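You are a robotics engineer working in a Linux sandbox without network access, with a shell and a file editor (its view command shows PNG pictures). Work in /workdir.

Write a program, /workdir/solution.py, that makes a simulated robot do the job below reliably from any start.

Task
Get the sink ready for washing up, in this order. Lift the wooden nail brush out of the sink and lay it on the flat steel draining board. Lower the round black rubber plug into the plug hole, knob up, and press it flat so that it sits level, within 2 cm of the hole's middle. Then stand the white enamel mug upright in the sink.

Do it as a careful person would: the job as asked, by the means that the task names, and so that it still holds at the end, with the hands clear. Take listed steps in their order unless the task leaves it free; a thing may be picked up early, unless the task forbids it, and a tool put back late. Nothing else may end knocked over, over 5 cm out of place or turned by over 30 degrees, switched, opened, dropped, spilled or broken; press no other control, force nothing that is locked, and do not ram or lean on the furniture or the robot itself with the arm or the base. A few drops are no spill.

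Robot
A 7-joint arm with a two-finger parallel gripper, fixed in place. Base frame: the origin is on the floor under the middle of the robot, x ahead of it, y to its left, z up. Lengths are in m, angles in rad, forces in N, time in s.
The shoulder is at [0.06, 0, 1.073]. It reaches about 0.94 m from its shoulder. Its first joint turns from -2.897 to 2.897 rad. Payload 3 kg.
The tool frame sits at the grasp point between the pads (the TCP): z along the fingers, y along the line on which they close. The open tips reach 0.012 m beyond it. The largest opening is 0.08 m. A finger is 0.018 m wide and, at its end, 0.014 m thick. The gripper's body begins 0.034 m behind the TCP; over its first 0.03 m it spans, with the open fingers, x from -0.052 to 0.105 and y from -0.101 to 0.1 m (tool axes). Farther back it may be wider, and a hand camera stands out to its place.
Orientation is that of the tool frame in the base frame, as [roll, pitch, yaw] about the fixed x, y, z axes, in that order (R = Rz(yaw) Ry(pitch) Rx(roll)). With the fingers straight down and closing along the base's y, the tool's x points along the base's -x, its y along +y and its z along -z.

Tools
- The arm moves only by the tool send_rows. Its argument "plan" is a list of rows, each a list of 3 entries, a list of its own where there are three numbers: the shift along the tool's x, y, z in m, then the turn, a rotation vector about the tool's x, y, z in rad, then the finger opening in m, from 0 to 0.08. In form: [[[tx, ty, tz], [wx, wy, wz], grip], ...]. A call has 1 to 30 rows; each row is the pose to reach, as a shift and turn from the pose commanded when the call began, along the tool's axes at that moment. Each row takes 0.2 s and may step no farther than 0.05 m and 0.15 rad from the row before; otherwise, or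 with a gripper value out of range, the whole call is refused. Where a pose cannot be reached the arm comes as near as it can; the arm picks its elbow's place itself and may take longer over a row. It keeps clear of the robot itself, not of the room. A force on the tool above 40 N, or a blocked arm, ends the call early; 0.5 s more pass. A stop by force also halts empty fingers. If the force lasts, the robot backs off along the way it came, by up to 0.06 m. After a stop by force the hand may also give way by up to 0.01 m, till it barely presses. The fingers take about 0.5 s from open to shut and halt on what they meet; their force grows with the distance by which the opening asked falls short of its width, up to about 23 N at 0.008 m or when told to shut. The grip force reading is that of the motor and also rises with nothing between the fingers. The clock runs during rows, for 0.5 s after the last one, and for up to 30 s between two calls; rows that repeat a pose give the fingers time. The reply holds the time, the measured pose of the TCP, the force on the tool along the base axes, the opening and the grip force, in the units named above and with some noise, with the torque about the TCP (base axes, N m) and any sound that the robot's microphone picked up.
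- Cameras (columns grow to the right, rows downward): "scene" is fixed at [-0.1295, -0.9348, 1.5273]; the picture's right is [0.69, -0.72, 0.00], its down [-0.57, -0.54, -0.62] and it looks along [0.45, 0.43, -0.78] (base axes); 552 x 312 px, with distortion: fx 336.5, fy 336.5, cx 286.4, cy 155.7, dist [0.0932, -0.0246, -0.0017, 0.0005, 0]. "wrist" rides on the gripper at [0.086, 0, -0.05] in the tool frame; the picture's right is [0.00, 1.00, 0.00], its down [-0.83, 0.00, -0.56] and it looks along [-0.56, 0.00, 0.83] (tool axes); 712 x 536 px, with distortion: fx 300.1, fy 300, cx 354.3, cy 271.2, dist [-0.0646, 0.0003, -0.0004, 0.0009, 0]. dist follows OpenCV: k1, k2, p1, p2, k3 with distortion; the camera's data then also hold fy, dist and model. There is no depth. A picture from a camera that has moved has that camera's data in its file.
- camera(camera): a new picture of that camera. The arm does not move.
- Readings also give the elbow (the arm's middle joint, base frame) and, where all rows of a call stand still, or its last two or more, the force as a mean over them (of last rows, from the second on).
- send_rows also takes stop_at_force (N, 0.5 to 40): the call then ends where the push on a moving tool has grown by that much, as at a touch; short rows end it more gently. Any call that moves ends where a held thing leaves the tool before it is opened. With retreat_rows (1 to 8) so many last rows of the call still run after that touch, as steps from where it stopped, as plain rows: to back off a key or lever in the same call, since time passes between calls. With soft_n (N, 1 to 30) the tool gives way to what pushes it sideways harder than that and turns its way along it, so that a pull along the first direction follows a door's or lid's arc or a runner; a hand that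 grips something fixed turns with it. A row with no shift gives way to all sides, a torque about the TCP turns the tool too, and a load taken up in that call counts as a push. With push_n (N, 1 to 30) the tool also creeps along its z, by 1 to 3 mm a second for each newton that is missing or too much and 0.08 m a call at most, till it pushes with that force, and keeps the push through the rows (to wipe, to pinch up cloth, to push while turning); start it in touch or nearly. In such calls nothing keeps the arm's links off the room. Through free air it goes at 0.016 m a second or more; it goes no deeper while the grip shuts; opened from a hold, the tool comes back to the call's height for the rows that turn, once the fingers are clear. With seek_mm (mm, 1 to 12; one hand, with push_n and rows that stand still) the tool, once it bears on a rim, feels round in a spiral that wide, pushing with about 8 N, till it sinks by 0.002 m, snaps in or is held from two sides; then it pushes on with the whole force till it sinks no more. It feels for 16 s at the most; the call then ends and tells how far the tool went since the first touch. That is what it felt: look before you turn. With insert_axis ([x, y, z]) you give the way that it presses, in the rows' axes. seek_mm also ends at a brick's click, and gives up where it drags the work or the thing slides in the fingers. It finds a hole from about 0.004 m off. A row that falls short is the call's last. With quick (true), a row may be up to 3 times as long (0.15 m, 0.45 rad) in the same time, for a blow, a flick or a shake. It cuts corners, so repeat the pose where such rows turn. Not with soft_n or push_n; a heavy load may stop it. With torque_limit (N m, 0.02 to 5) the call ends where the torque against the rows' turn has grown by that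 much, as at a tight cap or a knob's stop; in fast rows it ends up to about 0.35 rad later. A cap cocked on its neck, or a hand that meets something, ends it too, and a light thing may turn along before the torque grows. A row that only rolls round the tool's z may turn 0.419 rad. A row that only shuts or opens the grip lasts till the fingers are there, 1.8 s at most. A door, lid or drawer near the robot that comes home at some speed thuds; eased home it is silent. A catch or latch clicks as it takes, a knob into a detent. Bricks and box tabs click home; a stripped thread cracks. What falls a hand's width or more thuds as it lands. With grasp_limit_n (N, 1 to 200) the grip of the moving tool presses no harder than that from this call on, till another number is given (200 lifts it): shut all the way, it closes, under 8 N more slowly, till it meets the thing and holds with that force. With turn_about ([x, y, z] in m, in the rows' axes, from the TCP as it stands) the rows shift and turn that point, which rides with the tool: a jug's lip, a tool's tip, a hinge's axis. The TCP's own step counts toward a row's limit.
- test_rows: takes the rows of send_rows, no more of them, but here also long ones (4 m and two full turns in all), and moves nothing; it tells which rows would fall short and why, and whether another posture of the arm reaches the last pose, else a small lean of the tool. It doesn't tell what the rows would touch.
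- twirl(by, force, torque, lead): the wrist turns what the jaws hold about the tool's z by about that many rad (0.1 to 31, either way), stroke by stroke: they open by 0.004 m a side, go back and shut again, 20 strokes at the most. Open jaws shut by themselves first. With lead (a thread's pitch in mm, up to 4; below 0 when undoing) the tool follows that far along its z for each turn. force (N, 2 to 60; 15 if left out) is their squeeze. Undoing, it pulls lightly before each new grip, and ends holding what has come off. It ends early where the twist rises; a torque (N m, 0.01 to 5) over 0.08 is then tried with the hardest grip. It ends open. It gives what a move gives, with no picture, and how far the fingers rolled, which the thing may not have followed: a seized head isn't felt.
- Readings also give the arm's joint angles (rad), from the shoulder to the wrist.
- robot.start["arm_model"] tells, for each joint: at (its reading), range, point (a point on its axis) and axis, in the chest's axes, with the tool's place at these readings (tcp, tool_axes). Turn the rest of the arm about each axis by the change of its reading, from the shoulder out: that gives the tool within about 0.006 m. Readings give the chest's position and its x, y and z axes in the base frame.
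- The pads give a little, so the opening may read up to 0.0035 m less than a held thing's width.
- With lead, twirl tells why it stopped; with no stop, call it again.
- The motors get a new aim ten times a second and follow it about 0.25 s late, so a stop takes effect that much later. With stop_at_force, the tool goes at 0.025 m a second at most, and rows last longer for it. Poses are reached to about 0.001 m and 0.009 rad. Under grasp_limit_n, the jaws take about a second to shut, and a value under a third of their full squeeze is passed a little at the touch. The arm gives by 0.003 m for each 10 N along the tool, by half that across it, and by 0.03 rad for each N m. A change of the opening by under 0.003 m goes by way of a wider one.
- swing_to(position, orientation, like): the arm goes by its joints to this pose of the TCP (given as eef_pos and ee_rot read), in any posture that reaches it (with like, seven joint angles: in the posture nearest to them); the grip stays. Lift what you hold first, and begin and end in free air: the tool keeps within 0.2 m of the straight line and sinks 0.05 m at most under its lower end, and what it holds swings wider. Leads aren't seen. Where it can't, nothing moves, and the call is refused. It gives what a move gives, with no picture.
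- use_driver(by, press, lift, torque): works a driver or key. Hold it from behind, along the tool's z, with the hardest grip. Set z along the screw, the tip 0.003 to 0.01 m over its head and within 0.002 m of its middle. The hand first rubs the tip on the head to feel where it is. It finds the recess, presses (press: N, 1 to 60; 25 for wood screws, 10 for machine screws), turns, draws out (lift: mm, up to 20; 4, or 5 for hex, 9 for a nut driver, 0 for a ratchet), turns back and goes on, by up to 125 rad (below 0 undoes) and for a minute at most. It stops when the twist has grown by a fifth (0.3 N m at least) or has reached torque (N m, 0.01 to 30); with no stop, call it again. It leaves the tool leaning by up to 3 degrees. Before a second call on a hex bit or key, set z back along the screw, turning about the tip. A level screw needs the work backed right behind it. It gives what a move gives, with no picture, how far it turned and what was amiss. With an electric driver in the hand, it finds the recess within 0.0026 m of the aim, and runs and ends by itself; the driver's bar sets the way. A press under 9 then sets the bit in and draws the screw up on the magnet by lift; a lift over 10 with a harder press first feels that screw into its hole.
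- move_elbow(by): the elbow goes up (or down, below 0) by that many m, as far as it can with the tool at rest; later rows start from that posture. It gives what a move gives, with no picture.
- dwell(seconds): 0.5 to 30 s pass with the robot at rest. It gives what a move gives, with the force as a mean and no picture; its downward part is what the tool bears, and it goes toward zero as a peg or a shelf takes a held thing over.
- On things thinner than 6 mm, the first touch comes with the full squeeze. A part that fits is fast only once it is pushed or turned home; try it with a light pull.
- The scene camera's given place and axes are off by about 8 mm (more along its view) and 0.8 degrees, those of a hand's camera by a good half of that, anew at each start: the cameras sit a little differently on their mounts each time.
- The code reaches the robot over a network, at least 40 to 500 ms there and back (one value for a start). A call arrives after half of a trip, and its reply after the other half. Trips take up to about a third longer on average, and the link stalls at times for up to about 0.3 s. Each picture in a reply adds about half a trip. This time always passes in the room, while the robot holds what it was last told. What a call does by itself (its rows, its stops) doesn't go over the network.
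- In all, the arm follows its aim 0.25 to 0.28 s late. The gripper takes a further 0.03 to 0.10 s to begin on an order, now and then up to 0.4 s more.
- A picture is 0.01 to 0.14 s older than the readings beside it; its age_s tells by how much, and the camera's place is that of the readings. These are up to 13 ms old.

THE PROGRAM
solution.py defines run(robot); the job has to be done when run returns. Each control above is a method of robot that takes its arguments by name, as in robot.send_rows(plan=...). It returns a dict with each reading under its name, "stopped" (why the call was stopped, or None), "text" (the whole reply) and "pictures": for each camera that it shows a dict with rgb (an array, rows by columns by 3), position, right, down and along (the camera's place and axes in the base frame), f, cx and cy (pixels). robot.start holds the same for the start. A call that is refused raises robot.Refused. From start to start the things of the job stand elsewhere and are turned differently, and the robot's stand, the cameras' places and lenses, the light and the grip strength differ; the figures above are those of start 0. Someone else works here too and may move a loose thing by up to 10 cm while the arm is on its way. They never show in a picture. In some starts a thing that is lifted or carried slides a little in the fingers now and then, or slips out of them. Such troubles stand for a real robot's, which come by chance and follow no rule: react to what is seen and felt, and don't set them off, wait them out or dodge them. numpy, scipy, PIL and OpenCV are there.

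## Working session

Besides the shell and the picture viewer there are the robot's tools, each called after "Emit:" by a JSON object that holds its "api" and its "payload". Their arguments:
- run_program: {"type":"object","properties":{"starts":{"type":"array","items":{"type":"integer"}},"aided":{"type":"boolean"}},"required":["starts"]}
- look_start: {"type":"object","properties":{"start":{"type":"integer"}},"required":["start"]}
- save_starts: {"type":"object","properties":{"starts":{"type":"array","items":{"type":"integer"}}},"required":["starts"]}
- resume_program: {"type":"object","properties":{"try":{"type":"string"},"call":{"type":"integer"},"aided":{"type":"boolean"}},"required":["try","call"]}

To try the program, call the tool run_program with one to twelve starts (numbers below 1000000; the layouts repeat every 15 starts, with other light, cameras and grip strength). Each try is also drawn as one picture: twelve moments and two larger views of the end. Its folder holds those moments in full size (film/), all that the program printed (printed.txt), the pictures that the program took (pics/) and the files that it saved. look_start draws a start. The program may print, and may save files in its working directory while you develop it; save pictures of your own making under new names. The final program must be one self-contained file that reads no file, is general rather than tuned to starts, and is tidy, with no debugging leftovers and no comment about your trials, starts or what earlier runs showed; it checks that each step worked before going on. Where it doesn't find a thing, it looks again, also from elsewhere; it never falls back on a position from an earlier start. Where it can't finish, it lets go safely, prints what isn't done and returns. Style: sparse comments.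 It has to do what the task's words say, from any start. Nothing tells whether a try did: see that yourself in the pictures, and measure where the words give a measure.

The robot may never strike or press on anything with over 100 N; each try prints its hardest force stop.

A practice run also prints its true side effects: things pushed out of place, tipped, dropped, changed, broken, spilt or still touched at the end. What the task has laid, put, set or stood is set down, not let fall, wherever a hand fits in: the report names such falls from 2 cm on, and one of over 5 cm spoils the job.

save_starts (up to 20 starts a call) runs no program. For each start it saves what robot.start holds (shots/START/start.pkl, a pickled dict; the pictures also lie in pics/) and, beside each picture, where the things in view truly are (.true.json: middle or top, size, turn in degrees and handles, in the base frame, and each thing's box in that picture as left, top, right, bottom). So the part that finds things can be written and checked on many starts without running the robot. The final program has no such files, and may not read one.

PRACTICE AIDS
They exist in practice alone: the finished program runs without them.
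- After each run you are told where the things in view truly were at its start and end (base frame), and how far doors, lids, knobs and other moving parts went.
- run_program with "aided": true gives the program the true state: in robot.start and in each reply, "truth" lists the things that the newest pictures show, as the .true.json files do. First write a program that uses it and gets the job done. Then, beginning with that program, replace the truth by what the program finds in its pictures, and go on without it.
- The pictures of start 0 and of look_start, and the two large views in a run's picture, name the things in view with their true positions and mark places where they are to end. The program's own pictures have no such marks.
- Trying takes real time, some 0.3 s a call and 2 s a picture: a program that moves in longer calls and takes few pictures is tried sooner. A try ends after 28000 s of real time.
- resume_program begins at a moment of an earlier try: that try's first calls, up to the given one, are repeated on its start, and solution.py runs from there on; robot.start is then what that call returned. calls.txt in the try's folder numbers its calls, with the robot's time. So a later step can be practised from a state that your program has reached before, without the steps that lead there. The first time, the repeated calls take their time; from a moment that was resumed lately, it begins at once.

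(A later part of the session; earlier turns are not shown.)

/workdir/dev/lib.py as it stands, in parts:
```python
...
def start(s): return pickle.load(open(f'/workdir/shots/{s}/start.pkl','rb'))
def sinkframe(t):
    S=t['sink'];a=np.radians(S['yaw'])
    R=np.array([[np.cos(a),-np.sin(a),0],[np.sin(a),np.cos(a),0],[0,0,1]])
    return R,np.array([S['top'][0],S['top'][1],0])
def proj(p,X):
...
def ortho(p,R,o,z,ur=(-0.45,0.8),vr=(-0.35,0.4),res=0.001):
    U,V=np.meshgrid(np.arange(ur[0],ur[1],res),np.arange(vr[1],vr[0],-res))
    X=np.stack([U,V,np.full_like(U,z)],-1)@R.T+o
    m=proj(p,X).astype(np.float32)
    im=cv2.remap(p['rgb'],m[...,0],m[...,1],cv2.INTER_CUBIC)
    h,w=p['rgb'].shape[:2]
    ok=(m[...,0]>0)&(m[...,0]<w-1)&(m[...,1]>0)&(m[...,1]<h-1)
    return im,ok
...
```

```bash
cd /workdir; cat > dev/events.py <<'E'
import pickle,glob,numpy as np,sys
C=np.array([[0,-0.8269,-0.5623],[1,0,0],[0,-0.5623,0.8269]])
for d in sys.argv[1:]:
    L=pickle.load(open(d+'/log.pkl','rb'))
    last={};out=[];held={}
    for i,(t,r) in enumerate(L):
        if 'wrist' not in r['pictures']: continue
        p=r['pictures']['wrist'];R=np.stack([p['right'],p['down'],p['along']],1)@C.T;tcp=p['position']-R@[0.0863,0,-0.0507]
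        for x in r['truth']:
            n=x['name']
            if n in('nail brush','sink plug','enamel mug'):
                c=np.array(x['centre']);key=n.split()[1]
                h=(key+' held'==t) or (key=='plug' and t=='hole')
                if h: held.setdefault(key,[]).append((*(1000*R.T@(c-tcp)).round().astype(int).tolist(),x['tilt']))
                elif key not in held and n in last and np.linalg.norm(c-last[n][0])>0.004: out.append((i,t,key,(c-last[n][0]).round(3).tolist(),x['yaw']-last[n][1]))
                last[n]=(c,x['yaw'])
    print(d,out); print('     ',*[str(v).replace(', ',' ') for v in held.values()])
print(L[1][1].keys())
E
python3 dev/events.py runs/005_start{1..12}
```

```text
runs/005_start1 []
      [(-1 0 8 0) (-1 -1 8 0) (-1 0 7 0)] [(1 1 8 0) (1 0 8 0) (1 0 9 0) (1 0 8 0) (1 0 8 0)] [(5 56 47 0) (6 9 77 49) (6 9 77 49) (7 10 77 48)]
runs/005_start2 [(12, 'plug', 'plug', [-0.078, 0.054, 0.0], -4.0)]
      [(0 0 8 0) (0 0 8 0) (0 0 8 0)] [(0 0 8 0) (0 0 9 0) (1 2 11 11) (2 2 11 11) (1 2 11 10)] [(-15 38 23 0) (-15 39 23 0) (-14 38 23 0) (-15 38 23 0)]
runs/005_start3 []
      [(1 1 9 0) (1 1 10 0) (2 0 10 0)] [(0 0 8 0) (0 0 9 0) (0 0 10 0) (0 0 10 0) (1 0 10 0)] [(15 -40 21 0) (16 -39 21 1) (16 -39 22 0) (16 -39 22 0)]
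runs/005_start4 [(5, 'brush', 'brush', [0.031, -0.081, 0.0], -4.0)]
      [(-1 0 8 0) (0 0 9 0) (-1 0 8 0)] [(-2 0 8 0) (-1 0 8 0) (-2 -1 8 0) (-2 -1 8 0) (-2 0 8 0)] [(13 33 22 0) (14 32 21 0) (14 32 21 0) (14 32 22 0)]
runs/005_start5 []
      [(0 -1 8 0) (0 -1 8 0) (-1 0 8 0)] [(-1 0 9 0) (0 1 9 0) (-1 0 9 0) (-1 0 9 0) (-1 0 9 0)] [(-1 -58 52 0) (-2 -57 105 0) (-41 -466 77 0) (-42 -476 -109 0)]
runs/005_start6 [(5, 'brush', 'brush', [-0.046, 0.072, 0.0], -12.0)]
      [(-1 0 7 0) (0 -1 7 1) (-1 -1 7 1)] [(0 -1 9 0) (0 -1 10 0) (0 -1 9 0) (1 -1 10 0) (0 -1 9 0)] [(-14 -35 24 0) (-14 -35 23 1) (-14 -35 23 1) (-14 -35 24 1)]
runs/005_start7 [(12, 'plug', 'plug', [-0.081, 0.057, 0.0], 0.0)]
      [(-1 -1 8 0) (-1 -1 9 1) (-1 0 8 0)] [(-1 0 9 0) (-1 0 10 0) (-1 0 9 0) (-1 0 9 0) (-1 -1 9 0)] [(-13 33 24 0) (-13 32 24 0) (-14 32 24 0) (-14 31 24 0)]
runs/005_start8 [(5, 'brush', 'brush', [0.05, 0.024, 0.0], 3.0)]
      [(0 0 9 0) (1 0 9 0) (0 0 9 0)] [(0 0 8 0) (0 0 9 0) (-1 -1 10 4) (-1 -1 10 4) (0 -1 9 4)] [(5 54 47 1) (7 -5 101 10) (7 -5 101 10) (78 -300 -19 10)]
runs/005_start9 []
      [(0 -1 7 0) (-1 0 7 0) (0 0 8 0)] [(-1 0 9 0) (-1 0 9 0) (-1 0 9 0) (-1 0 10 0) (-1 0 9 0)] [(3 57 47 0) (3 22 73 38) (4 21 73 38) (7 24 72 37)]
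runs/005_start10 [(5, 'brush', 'brush', [0.056, -0.002, 0.0], 5.0)]
      [(-1 0 8 0) (-2 0 8 0) (-1 1 8 0)] [(0 0 8 0) (1 0 8 0) (1 0 8 0) (-1 -1 9 2) (0 0 9 2)] [(5 52 23 0) (5 52 23 1) (6 52 23 3) (5 53 23 3)]
runs/005_start11 [(12, 'plug', 'plug', [-0.035, -0.076, 0.0], 2.0)]
      [(-1 0 9 0) (-1 0 8 0) (0 -1 11 0)] [(1 0 8 0) (1 0 13 0) (2 0 13 0) (1 -1 12 0) (2 -1 13 0)] [(-5 52 23 0) (-5 52 23 0) (-6 52 23 1) (-5 51 23 1)]
runs/005_start12 []
      [(0 0 8 0) (0 0 8 0) (-1 0 16 1)] [(0 0 8 0) (0 0 9 0) (1 -1 9 0) (1 -1 9 0) (0 -1 9 1)] [(11 46 22 0) (12 45 23 1) (12 45 23 1) (13 44 23 1)]
dict_keys(['stopped', 'text', 'taken', 'truth', 'pictures'])
```

```bash
cd /workdir/dev; cat > o3.py <<'E'
from lib import *
ims=[]
for s in (0,2,9,15):
    im=start(s)['pictures']['wrist']['rgb'][340:536,60:660,::-1]
    ims.append(cv2.resize(im,None,fx=1.6,fy=1.6,interpolation=cv2.INTER_CUBIC))
a=np.vstack([np.hstack(ims[:2]),np.hstack(ims[2:])])
L=pickle.load(open('../runs/005_start3/log.pkl','rb'))
print([(i,t) for i,(t,_) in enumerate(L)][14:21])
b=[]
for i,(x,y) in ((15,(470,310)),(14,(356,340)),(19,(356,290))):
    im=L[i][1]['pictures']['wrist']['rgb'][y-80:y+80,x-106:x+107,::-1]
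    im=(255*(im/255)**0.7).astype(np.uint8)
    b.append(cv2.resize(im,(640,480),interpolation=cv2.INTER_CUBIC))
cv2.imwrite('/tmp/a.png',np.vstack([a,np.hstack(b)]))
E
python3 o3.py
```

```text
[(14, 'plug held'), (15, 'hole'), (16, 'hole'), (17, 'hole'), (18, 'plug in'), (19, 'plug done'), (20, 'plug done')]
```

View /tmp/a.png

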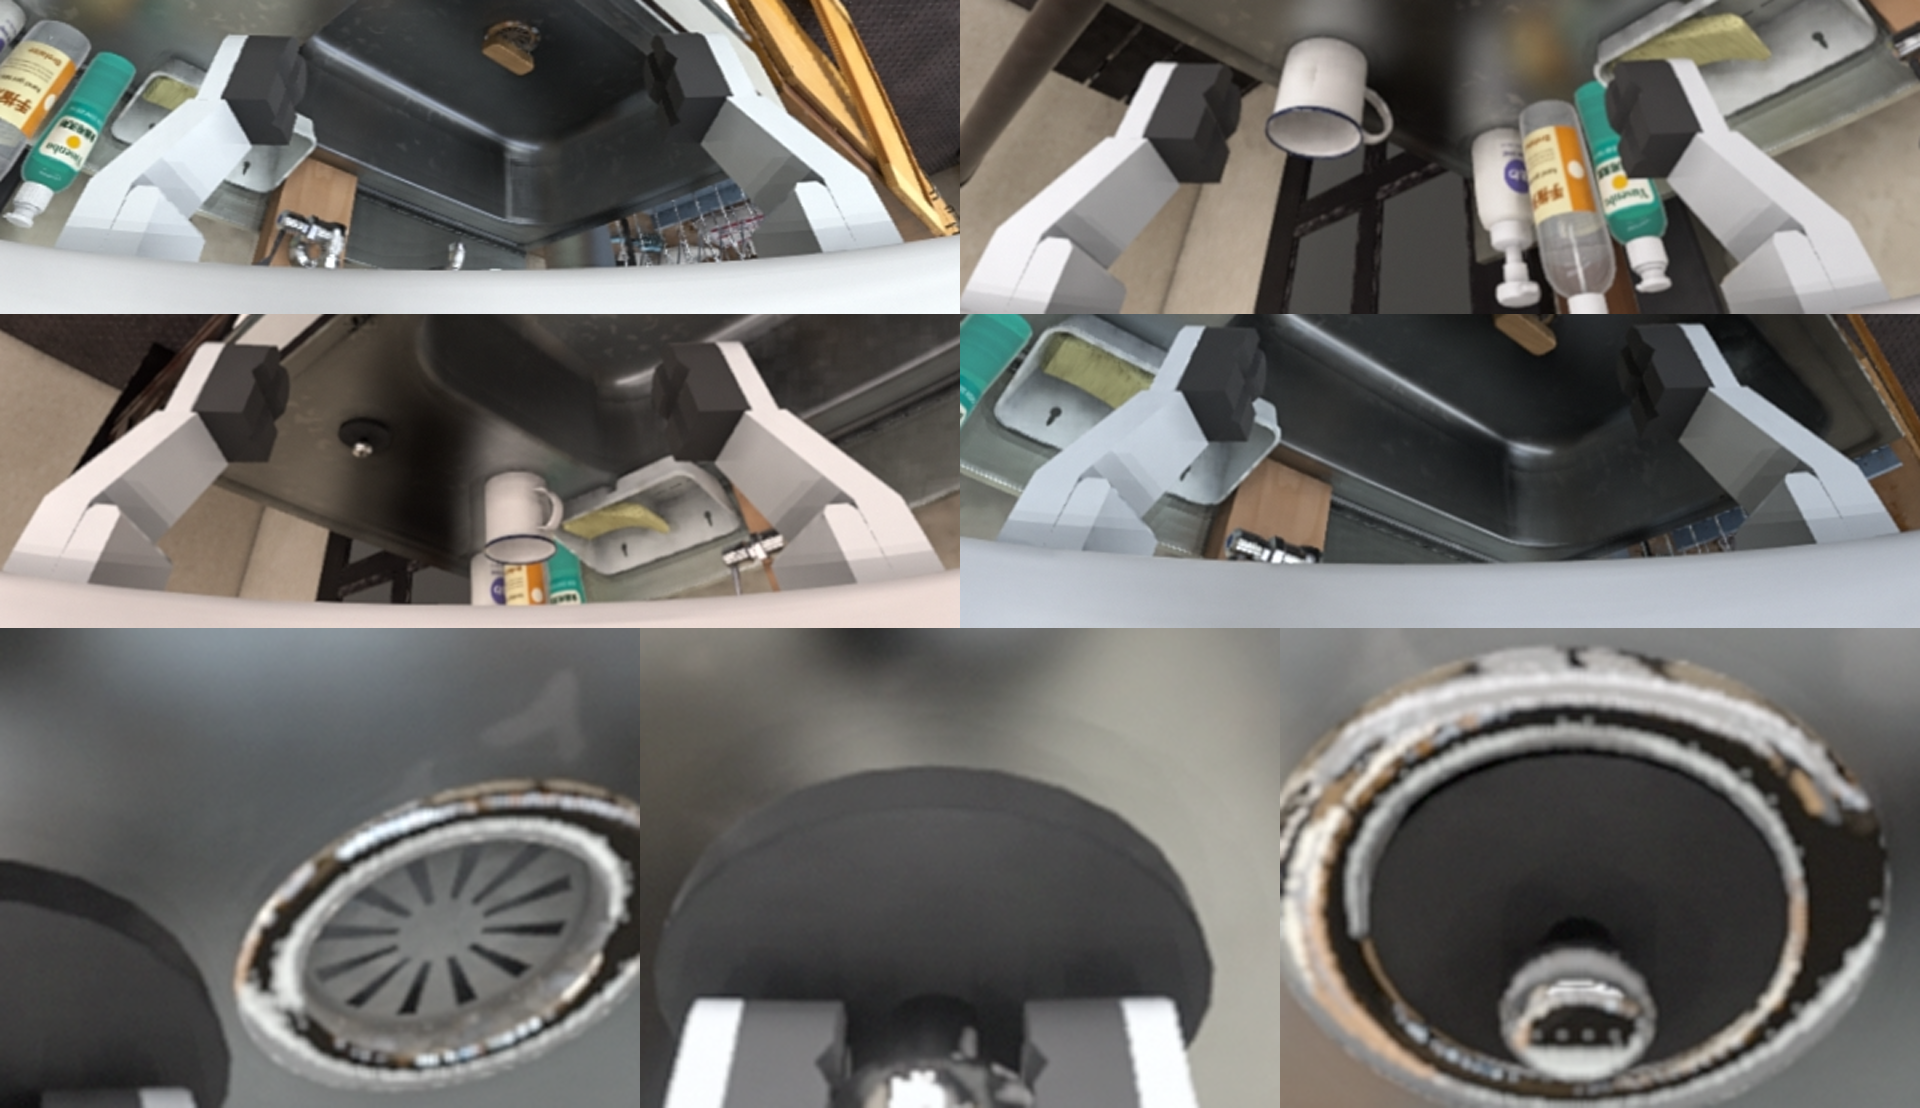

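```bash
cd /workdir/dev; cat >> lib.py <<'E'
from scipy.spatial.transform import Rotation as Rot
from scipy.optimize import least_squares, minimize
from scipy import ndimage as ndi
def exactframe(t):
    R,o=sinkframe(t);r=-R.T@o
    r[0]=0.096+round((r[0]-0.096)/0.05)*0.05;r[1]=-0.632+round((r[1]+0.632)/0.05)*0.05
    return R,-R@r
def tosink(p,R,o):
    q=dict(p);q['position']=R.T@(np.asarray(p['position'])-o)
    for k in('right','down','along'): q[k]=R.T@np.asarray(p[k])
    return q
def load(d):
    L=pickle.load(open(d+'/log.pkl','rb'))
    t={x['name']:x for x in L[0][1]['truth']}
    R,o=exactframe(t);out=[]
    for tag,r in L:
        c='wrist' if 'wrist' in r['pictures'] else 'scene'
        tr={}
        for x in r['truth']:
            if x['name'] in('nail brush','sink plug','enamel mug'):
                c0=R.T@(np.array(x['centre'])-o);yaw=np.radians(x['yaw']-t['sink']['yaw'])
                if x['name']=='enamel mug': c0=c0-0.016*np.array([np.cos(yaw),np.sin(yaw),0])
                tr[x['name'].split()[1]]=(c0,yaw,x['tilt'])
        out.append((tag,tosink(r['pictures'][c],R,o),tr,c))
    return out
def mounted(p,m):
    "m: shift (camera axes), rotvec (camera axes)"
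    A=np.stack([p['right'],p['down'],p['along']],1);q=dict(p)
    q['position']=p['position']+A@m[:3];A=A@Rot.from_rotvec(m[3:6]).as_matrix()
    q['right'],q['down'],q['along']=A.T
    return q
I3=np.eye(3);Z3=np.zeros(3)
def patch(p,c,half,res):
    return ortho(p,I3,Z3,c[2],(c[0]-half,c[0]+half+res/2),(c[1]-half-res/2,c[1]+half),res)[0]
RUNS=['/workdir/runs/003_start0']+[f'/workdir/runs/005_start{s}' for s in range(1,13)]
E
cat > o4.py <<'E'
from lib import *
rows=[]
for d in RUNS[:8]:
    L=load(d);row=[]
    for i in (3,4,5,6,8,9,10,15,16,17):
        im=patch(L[i][1],(0,-0.0118,0.632),0.06,0.00065)
        row.append((255*(im[:,:,::-1]/255)**0.7).astype(np.uint8))
    rows.append(np.hstack(row))
cv2.imwrite('/tmp/a.png',np.vstack(rows))
E
python3 o4.py
```

```text
(no output)
```

View /tmp/a.png

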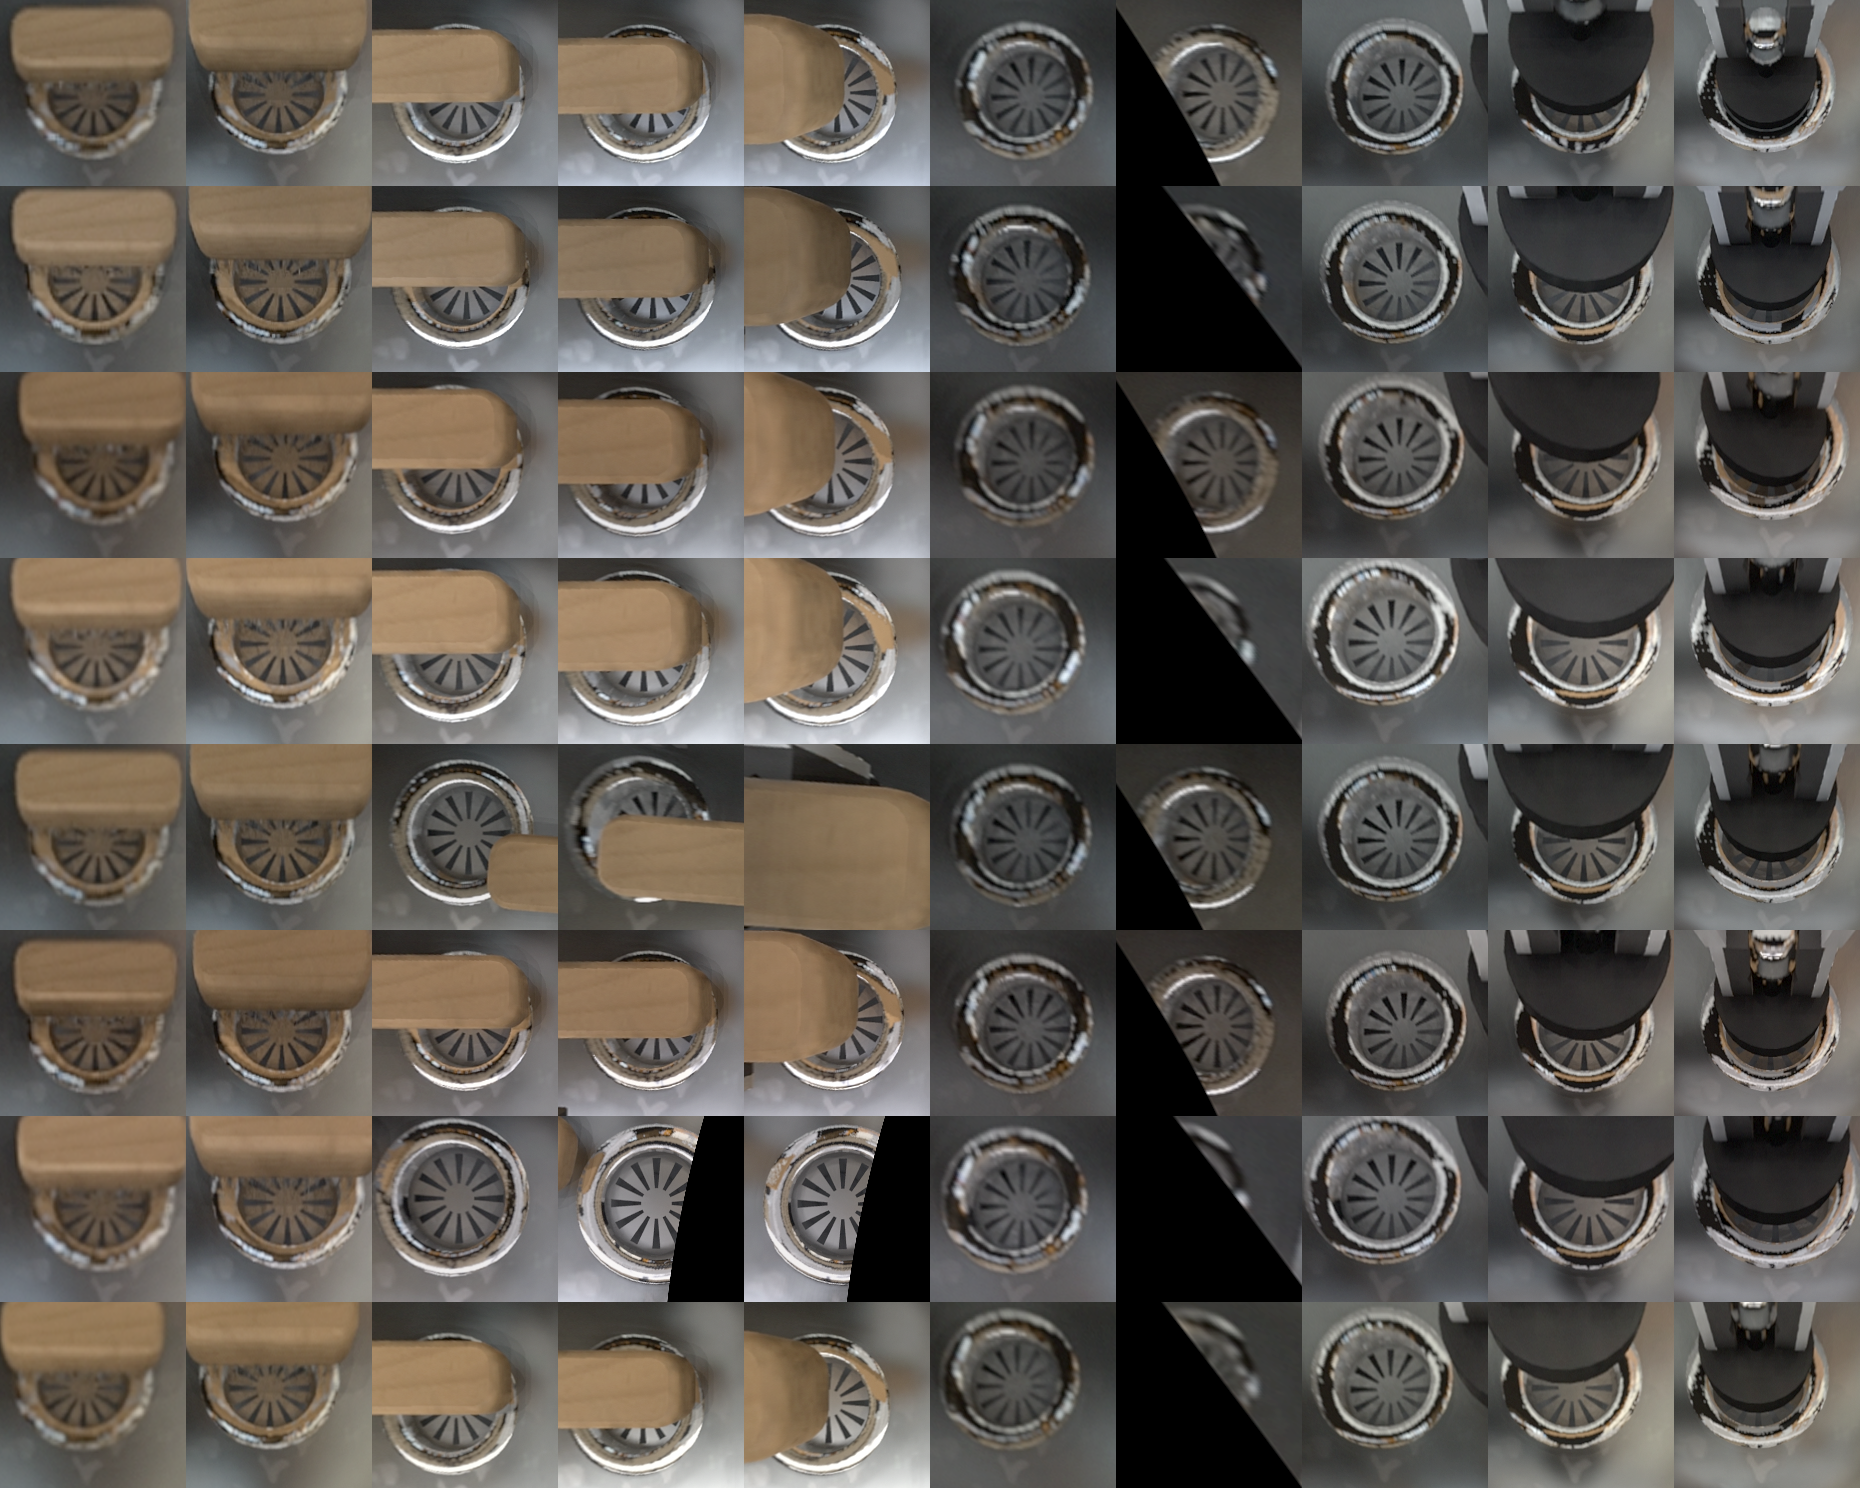

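```bash
cd /workdir/dev; cat > o5.py <<'E'
from lib import *
def strainer(p,c,half=0.02,res=0.0005,z=0.632):
    H=half+0.028
    im=patch(p,(c[0],c[1],z),H,res).astype(np.float32)
    g=np.log(im.mean(2)+8)
    g=g-cv2.GaussianBlur(g,(0,0),0.003/res)
    g=g/np.sqrt(cv2.GaussianBlur(g*g,(0,0),0.003/res)+0.02**2)
    n=int(0.026/res);y,x=np.mgrid[-n:n+1,-n:n+1]*res;y=-y
    r=np.hypot(x,y);w=np.clip((r-0.009)/0.003,0,1)*np.clip((0.025-r)/0.003,0,1)
    k=(-w*np.cos(12*np.arctan2(y,x))/w.sum()).astype(np.float32)
    s=cv2.matchTemplate(g,k,cv2.TM_CCORR)
    i,j=np.unravel_index(s.argmax(),s.shape)
    if min(i,j)==0 or max(i,j)==len(s)-1: return None,0
    di=0.5*(s[i-1,j]-s[i+1,j])/(s[i-1,j]-2*s[i,j]+s[i+1,j]);dj=0.5*(s[i,j-1]-s[i,j+1])/(s[i,j-1]-2*s[i,j]+s[i,j+1])
    return np.array([c[0]-H+(j+dj+n)*res,c[1]+H-(i+di+n)*res,z]),s[i,j]
if __name__=='__main__':
  obs={}
  for d in RUNS:
    L=load(d);o=[];sc=[]
    for i in (1,2,3,4,5,6,8,9,10,15,16):
        p=L[i][1];x,s=strainer(p,(0,-0.0118));sc.append(round(float(s),2))
        if s>0.25: o.append((i,p,proj(p,x),s))
    obs[d]=o;print(d[-8:],sc)
  N=len(RUNS)
  def res(q):
    r=[]
    for k,d in enumerate(RUNS):
        m=q[3+6*k:9+6*k]
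        for i,p,uv,s in obs[d]: r+=list((proj(mounted(p,m),q[:3])-uv)/0.4)
        r+=list(m[:3]/0.004)+list(m[3:]/0.008)
    return np.array(r)
  f=least_squares(res,np.r_[0,-0.0118,0.632,np.zeros(6*N)],loss='soft_l1',x_scale=0.001)
  print(f.x[:3]);M={}
  for k,d in enumerate(RUNS):
    m=f.x[3+6*k:9+6*k];M[d]=m
    print(d[-8:],(m[:3]*1000).round(1),np.degrees(m[3:]).round(2),[(i,round(float(np.linalg.norm(proj(mounted(p,m),f.x[:3])-uv)),1)) for i,p,uv,s in obs[d]])
  pickle.dump(M,open('mounts.pkl','wb'))
E
python3 o5.py
```

```text
3_start0 [0.37, 0.36, 0.39, 0.46, 0.26, 0.19, 0.28, 0.6, 0.6, 0.53, 0.13]
5_start1 [0.38, 0.39, 0.39, 0.49, 0.24, 0.15, 0.27, 0.58, 0.0, 0.52, 0.24]
5_start2 [0.33, 0.37, 0.41, 0.49, 0.26, 0.15, 0.29, 0.59, 0.61, 0.55, 0.22]
5_start3 [0.38, 0.37, 0.44, 0.53, 0.25, 0.14, 0.27, 0.59, 0.06, 0.57, 0.37]
5_start4 [0.37, 0.37, 0.41, 0.5, 0.58, 0.2, 0.0, 0.6, 0.59, 0.54, 0.32]
5_start5 [0.39, 0.38, 0.37, 0.41, 0.22, 0.15, 0.26, 0.6, 0.59, 0.53, 0.25]
5_start6 [0.35, 0.39, 0.38, 0.52, 0.6, 0.5, 0.46, 0.61, 0.0, 0.59, 0.35]
5_start7 [0.34, 0.4, 0.34, 0.49, 0.26, 0.11, 0.34, 0.58, 0.06, 0.54, 0.34]
5_start8 [0.35, 0.38, 0.41, 0.49, 0.61, 0.57, 0.58, 0.59, 0.0, 0.55, 0.23]
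5_start9 [0.37, 0.38, 0.4, 0.49, 0.25, 0.15, 0.24, 0.61, 0.0, 0.55, 0.22]
_start10 [0.39, 0.36, 0.41, 0.51, 0.6, 0.57, 0.57, 0.6, 0.0, 0.57, 0.3]
_start11 [0.36, 0.33, 0.29, 0.44, 0.23, 0.12, 0.24, 0.58, 0.0, 0.51, 0.09]
_start12 [0.37, 0.34, 0.37, 0.47, 0.21, 0.15, 0.18, 0.6, 0.1, 0.54, 0.2]
[ 2.10791089e-05 -1.20465067e-02  6.31994171e-01]
3_start0 [-0.3 -1.9 -7.5] [-0.64  0.04  0.36] [(1, 0.1), (2, 0.3), (3, 0.2), (4, 0.3), (5, 0.3), (8, 0.1), (9, 0.1), (10, 0.2), (15, 0.5)]
5_start1 [ 0.8  1.3 -2.4] [ 0.   -0.01  0.05] [(1, 0.2), (2, 0.5), (3, 0.3), (4, 0.5), (8, 1.3), (9, 0.2), (15, 0.2)]
5_start2 [ 1.2 -4.2  0.9] [-0.31  0.71  0.36] [(1, 0.1), (2, 0.5), (3, 0.3), (4, 0.6), (5, 0.2), (8, 1.1), (9, 0.1), (10, 0.1), (15, 1.2)]
5_start3 [ 2.6 -3.9  5.5] [-0.2  -0.01  0.27] [(1, 0.2), (2, 0.1), (3, 0.1), (4, 0.3), (8, 0.7), (9, 0.1), (15, 0.3), (16, 0.3)]
5_start4 [1.1 1.4 1.9] [-0.26  0.37 -0.18] [(1, 0.1), (2, 0.2), (3, 0.1), (4, 0.3), (5, 0.9), (9, 0.0), (10, 0.2), (15, 0.3), (16, 0.3)]
5_start5 [ 2.4  2.7 -3.9] [-0.32 -0.13 -0.14] [(1, 0.2), (2, 0.3), (3, 0.2), (4, 0.5), (8, 0.6), (9, 0.1), (10, 0.1), (15, 0.3)]
5_start6 [ 4.8 -3.8  9.2] [-0.22  0.14  0.02] [(1, 0.2), (2, 0.1), (3, 0.3), (4, 0.3), (5, 1.5), (6, 0.3), (8, 0.2), (9, 0.1), (15, 1.0), (16, 1.0)]
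5_start7 [-5.7 -5.1 -8.1] [-0.2  -0.09 -0.08] [(1, 0.3), (2, 0.2), (3, 0.2), (4, 0.4), (5, 0.4), (8, 0.4), (9, 0.1), (15, 0.4), (16, 0.2)]
5_start8 [-1.2  0.5 -1.1] [-0.25  0.04  0.05] [(1, 0.3), (2, 0.2), (3, 0.1), (4, 0.4), (5, 0.4), (6, 0.3), (8, 0.4), (9, 0.1), (15, 0.4)]
5_start9 [ 0.5  2.5 -0.3] [0.08 0.07 0.16] [(1, 0.2), (2, 0.2), (3, 0.4), (4, 0.3), (9, 0.1), (15, 0.1)]
_start10 [-3.2 -3.2  4. ] [ 0.43 -0.19  0.03] [(1, 0.4), (2, 0.1), (3, 0.1), (4, 0.8), (5, 0.8), (6, 0.2), (8, 0.3), (9, 0.3), (15, 0.7), (16, 0.6)]
_start11 [-0.4  3.2 -1.8] [-0.45 -0.16 -0.28] [(1, 0.1), (2, 0.1), (3, 0.1), (4, 0.2), (9, 0.3), (15, 0.1)]
_start12 [2.6 6.5 1.5] [-0.33  0.1  -0.83] [(1, 0.2), (2, 0.1), (3, 0.2), (4, 0.0), (9, 0.1), (15, 0.1)]
```

```bash
cd /workdir; ls; ls dev runs; cat dev/lib.py; cat dev/explore2.py
```

```text
dev
pics
runs
shots
solution.py
start0
dev:
events.py
explore1.py
explore2.py
lib.py
mont.py
mounts.pkl
o1.py
o2.py
o3.py
o4.py
o5.py
pr.sh
showlog.py
tools_show.py

runs:
002_start0
003_start0
004_start0
005_start1
005_start10
005_start11
005_start12
005_start2
005_start3
005_start4
005_start5
005_start6
005_start7
005_start8
005_start9
import pickle,json,numpy as np,cv2,glob,os
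def truth(s):
    t={}
    for c in ('scene','wrist'):
        for x in json.load(open(f'/workdir/shots/{s}/pics/000_{c}.true.json'))['things']: t[x['name']]=x
    return t
def start(s): return pickle.load(open(f'/workdir/shots/{s}/start.pkl','rb'))
def sinkframe(t):
    S=t['sink'];a=np.radians(S['yaw'])
    R=np.array([[np.cos(a),-np.sin(a),0],[np.sin(a),np.cos(a),0],[0,0,1]])
    return R,np.array([S['top'][0],S['top'][1],0])
def proj(p,X):
    d=X-np.asarray(p['position'])
    z=d@np.asarray(p['along']);zz=np.maximum(z,1e-3)
    x=d@np.asarray(p['right'])/zz;y=d@np.asarray(p['down'])/zz
    k1,k2,p1,p2,k3=p['dist'];r2=x*x+y*y
    g=1+k1*r2+k2*r2*r2
    u=p['f']*(x*g+2*p1*x*y+p2*(r2+2*x*x))+p['cx'];v=p['fy']*(y*g+p1*(r2+2*y*y)+2*p2*x*y)+p['cy']
    bad=(z<0.01)|(r2>3.5)
    return np.stack([np.where(bad,-1e4,u),np.where(bad,-1e4,v)],-1)
def ray(p,uv):
    K=np.array([[p['f'],0,p['cx']],[0,p['fy'],p['cy']],[0,0,1]])
    n=cv2.undistortPointsIter(np.array(uv,float).reshape(-1,1,2),K,np.array(p['dist'],float),None,None,(3,50,1e-9)).reshape(-1,2)
    d=n[:,:1]*np.asarray(p['right'])+n[:,1:]*np.asarray(p['down'])+np.asarray(p['along'])
    return d/np.linalg.norm(d,axis=1,keepdims=True)
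def ortho(p,R,o,z,ur=(-0.45,0.8),vr=(-0.35,0.4),res=0.001):
    U,V=np.meshgrid(np.arange(ur[0],ur[1],res),np.arange(vr[1],vr[0],-res))
    X=np.stack([U,V,np.full_like(U,z)],-1)@R.T+o
    m=proj(p,X).astype(np.float32)
    im=cv2.remap(p['rgb'],m[...,0],m[...,1],cv2.INTER_CUBIC)
    h,w=p['rgb'].shape[:2]
    ok=(m[...,0]>0)&(m[...,0]<w-1)&(m[...,1]>0)&(m[...,1]<h-1)
    return im,ok
def tri(obs):
    A=np.zeros((3,3));b=np.zeros(3)
    for o,d in obs:
        M=np.eye(3)-np.outer(d,d);A+=M;b+=M@o
    x=np.linalg.solve(A,b)
    return x,[round(float(np.linalg.norm(np.cross(x-o,d))),4) for o,d in obs]
from scipy.spatial.transform import Rotation as Rot
from scipy.optimize import least_squares, minimize
from scipy import ndimage as ndi
def exactframe(t):
    R,o=sinkframe(t);r=-R.T@o
    r[0]=0.096+round((r[0]-0.096)/0.05)*0.05;r[1]=-0.632+round((r[1]+0.632)/0.05)*0.05
    return R,-R@r
def tosink(p,R,o):
    q=dict(p);q['position']=R.T@(np.asarray(p['position'])-o)
    for k in('right','down','along'): q[k]=R.T@np.asarray(p[k])
    return q
def load(d):
    L=pickle.load(open(d+'/log.pkl','rb'))
    t={x['name']:x for x in L[0][1]['truth']}
    R,o=exactframe(t);out=[]
    for tag,r in L:
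        c='wrist' if 'wrist' in r['pictures'] else 'scene'
        tr={}
        for x in r['truth']:
            if x['name'] in('nail brush','sink plug','enamel mug'):
                c0=R.T@(np.array(x['centre'])-o);yaw=np.radians(x['yaw']-t['sink']['yaw'])
                if x['name']=='enamel mug': c0=c0-0.016*np.array([np.cos(yaw),np.sin(yaw),0])
                tr[x['name'].split()[1]]=(c0,yaw,x['tilt'])
        out.append((tag,tosink(r['pictures'][c],R,o),tr,c))
    return out
def mounted(p,m):
    "m: shift (camera axes), rotvec (camera axes)"
    A=np.stack([p['right'],p['down'],p['along']],1);q=dict(p)
    q['position']=p['position']+A@m[:3];A=A@Rot.from_rotvec(m[3:6]).as_matrix()
    q['right'],q['down'],q['along']=A.T
    return q
I3=np.eye(3);Z3=np.zeros(3)
def patch(p,c,half,res):
    return ortho(p,I3,Z3,c[2],(c[0]-half,c[0]+half+res/2),(c[1]-half-res/2,c[1]+half),res)[0]
RUNS=['/workdir/runs/003_start0']+[f'/workdir/runs/005_start{s}' for s in range(1,13)]
import numpy as np, pickle, time
from scipy.spatial.transform import Rotation as Rot
PI=np.pi
def tool_R(h, pitch=0.0):
    R = Rot.from_euler('z', h).as_matrix() @ np.diag([-1.0, 1.0, -1.0])
    return R @ Rot.from_euler('y', pitch).as_matrix()

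class Arm:
    def __init__(s, robot, Rs, o):
        s.Rs=Rs; s.o=o
        s.r = robot; s.take(robot.start); s.grip = 0.08; s.log=[('start',robot.start)]
    def take(s, rep):
        s.rep = rep
        s.p = s.Rs.T@(np.array(rep['eef_pos'])-s.o); s.R = s.Rs.T@Rot.from_euler('xyz', rep['ee_rot']).as_matrix()
    def go(s, p=None, R=None, grip=None, step=0.035, hold=2, ease=True, **kw):
        R = s.R if R is None else R
        p = s.p if p is None else p
        if grip is not None: s.grip = grip
        d = s.R.T @ (np.array(p) - s.p); w = Rot.from_matrix(s.R.T @ R).as_rotvec()
        n = int(max(1, np.ceil((1.4 if ease else 1)*max(np.linalg.norm(d) / step, np.linalg.norm(w) / 0.13))))
        t=np.arange(1,n+1)/n
        if ease: t=t-0.38*np.sin(2*PI*t)/(2*PI)
        rows = [[list(d * k), list(w * k), s.grip] for k in t]
        rows += [rows[-1]] * hold
        s.take(s.r.send_rows(plan=rows[:30], **kw))
        extra=[l for l in s.rep['text'].split('\n') if l.split(':')[0] not in ('time_s','eef_pos','ee_rot','contact_force','moment','opening','grasp_force','joint angles','elbow','chest position','chest axes',"joints allow a turn about the tool's z of")]
        print('%.1f'%s.rep['time_s'], np.round(p, 4), s.p.round(4), s.rep['stopped'], 'F',s.rep['contact_force'],'M',s.rep['moment'],'op',s.rep['opening'],s.rep['grasp_force'],extra)
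        if len(rows)>30 and not s.rep['stopped']: return s.go(p,R,None,step,hold,ease,**kw)
        return s.rep
    def touch(s,z,f=3.5,step=0.002):
        return s.go([s.p[0],s.p[1],z],step=step,ease=False,hold=0,stop_at_force=f)
    def snap(s,tag,cam='wrist'):
        rep = s.r.camera(camera=cam)
        s.log.append((tag,rep))
        for x in rep['truth']:
            if x['name'] in ('nail brush','sink plug','enamel mug'):
                s.t[x['name']]=x
        print('   snap',tag,[(x['name'][-4:],(s.Rs.T@(np.array(x['centre'])-s.o)).round(3).tolist(),x['yaw'],x['tilt']) for x in rep['truth'] if x['name'] in ('nail brush','sink plug','enamel mug')])
        return rep

def run(robot):
    t = {x['name']: x for x in robot.start['truth']}
    psi = np.radians(t['sink']['yaw']); o = np.array(t['sink']['top']) * [1, 1, 0]
    Rs = Rot.from_euler('z', psi).as_matrix()
    a = Arm(robot,Rs,o); a.t=t
    try: job(a,t,psi)
    finally: pickle.dump(a.log, open('log.pkl', 'wb'))

def job(a,t,psi):
    S = lambda n: a.Rs.T @ (np.array(t[n]['centre']) - a.o)
    V=tool_R(PI/2)
    a.go((0.2, -0.18, 1.08), V); a.snap('mid')
    a.go((0.48, -0.12, 1.0), V); a.snap('board')
    a.go((0.0, -0.13, 0.92), V); a.snap('sink')
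    a.go((0.0, -0.06, 0.76), V); a.snap('brush')
    b=S('nail brush'); B=tool_R(PI+np.radians(t['nail brush']['yaw'])-psi)
    a.go((b[0],b[1]-0.02,0.72),B); a.snap('brush')
    b=S('nail brush'); B=tool_R(PI+np.radians(t['nail brush']['yaw'])-psi)
    a.go((b[0],b[1],0.70),B); a.snap('brush')
    a.go((b[0],b[1],0.665),B)
    a.go(grip=0.0); a.snap('brush held')
    a.go((b[0],b[1],0.70),B); a.snap('brush held')
    a.go((0,-0.04,0.72),B)
    a.go((0.0,-0.06,0.74),V)
    a.go((0.2,-0.08,0.87),V); a.snap('brush held')
    m=S('enamel mug'); pl=S('sink plug')
    best=max(((min(np.hypot(u-m[0],v-m[1])-0.05,np.hypot(u-pl[0],v-pl[1])),u,v) for u in np.arange(0.39,0.61,0.02) for v in np.arange(-0.17,0.06,0.02)))
    a.go((0.25,-0.08,0.93),V)
    a.go((best[1],best[2],0.93),V)
    a.go((best[1],best[2],0.835),V)
    a.touch(0.80); a.go(grip=0.065); a.go(a.p+[0,0,0.11]); a.snap('brush laid')
    pl=S('sink plug'); m=S('enamel mug')
    h=np.arctan2(*(pl-m)[1::-1])%PI
    if h<0.3: h+=PI
    if np.hypot(*(pl-m)[:2])>0.17: h=PI/2
    P=tool_R(h)
    if abs((h-np.arctan2(*(pl-m)[1::-1])+PI)%(2*PI)-PI)<0.1 and np.hypot(*(pl-m)[:2])<0.17: print('camera over mug')
    a.go((pl[0],pl[1],0.93),P,grip=0.08); a.snap('plug'); pl=S('sink plug')
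    a.go((pl[0],pl[1],0.85),P); a.snap('plug'); pl=S('sink plug')
    a.go((pl[0],pl[1],0.83),P,grip=0.032)
    a.touch(0.80,3.5,0.0015); a.go(a.p+[0,0,0.002])
    a.go(grip=0.0); a.snap('plug held')
    a.go(a.p+[0,0,0.04]); a.snap('plug held')
    a.go((a.p[0],a.p[1],0.91))
    a.go((0.2,-0.08,0.91),V)
    a.go((0.1,-0.06,0.72),V); a.snap('hole')
    a.go((0,-0.03,0.71),V); a.snap('hole')
    a.go((0,-0.012,0.67),V); a.snap('hole')
    a.touch(0.63,3.5,0.0015); a.snap('plug in')
    a.go(hold=8,push_n=10)
    a.go(grip=0.028); a.go(a.p+[0,0,0.005])
    a.touch(0.62,8,0.001)
    a.go(a.p+[0,0,0.04]); a.go(grip=0.08); a.snap('plug done')
    a.go((0,-0.06,0.74),V); a.snap('plug done')
    a.go((0.2,-0.08,0.93),V)
    m=S('enamel mug')
    a.go((m[0],m[1]-0.02,0.97),V); a.snap('mug'); m=S('enamel mug')
    hd=np.radians(t['enamel mug']['yaw'])-psi
    side=-1 if np.cos(hd)>0 else 1
    a.go((m[0]+side*0.04,m[1],0.91),V); a.snap('mug'); m=S('enamel mug')
    a.go((m[0]+side*0.04,m[1],0.90),V,grip=0.035)
    a.go((m[0]+side*0.04,m[1],0.857),V)
    a.go(grip=0.0); a.snap('mug held')
    a.go(a.p+[0,0,0.055]); a.snap('mug held')
    a.go((0.14+side*0.04,-0.06,0.912)); a.snap('mug held')
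    a.go((0.13+side*0.04,-0.06,0.725)); a.snap('mug held')
    a.touch(0.68,3.5); a.go(grip=0.03); a.snap('mug set'); a.go(a.p+[0,0,0.06]); a.go(grip=0.08); a.snap('mug set')
    a.go((0.1,-0.12,0.95)); a.snap('end'); a.snap('end','scene')
```

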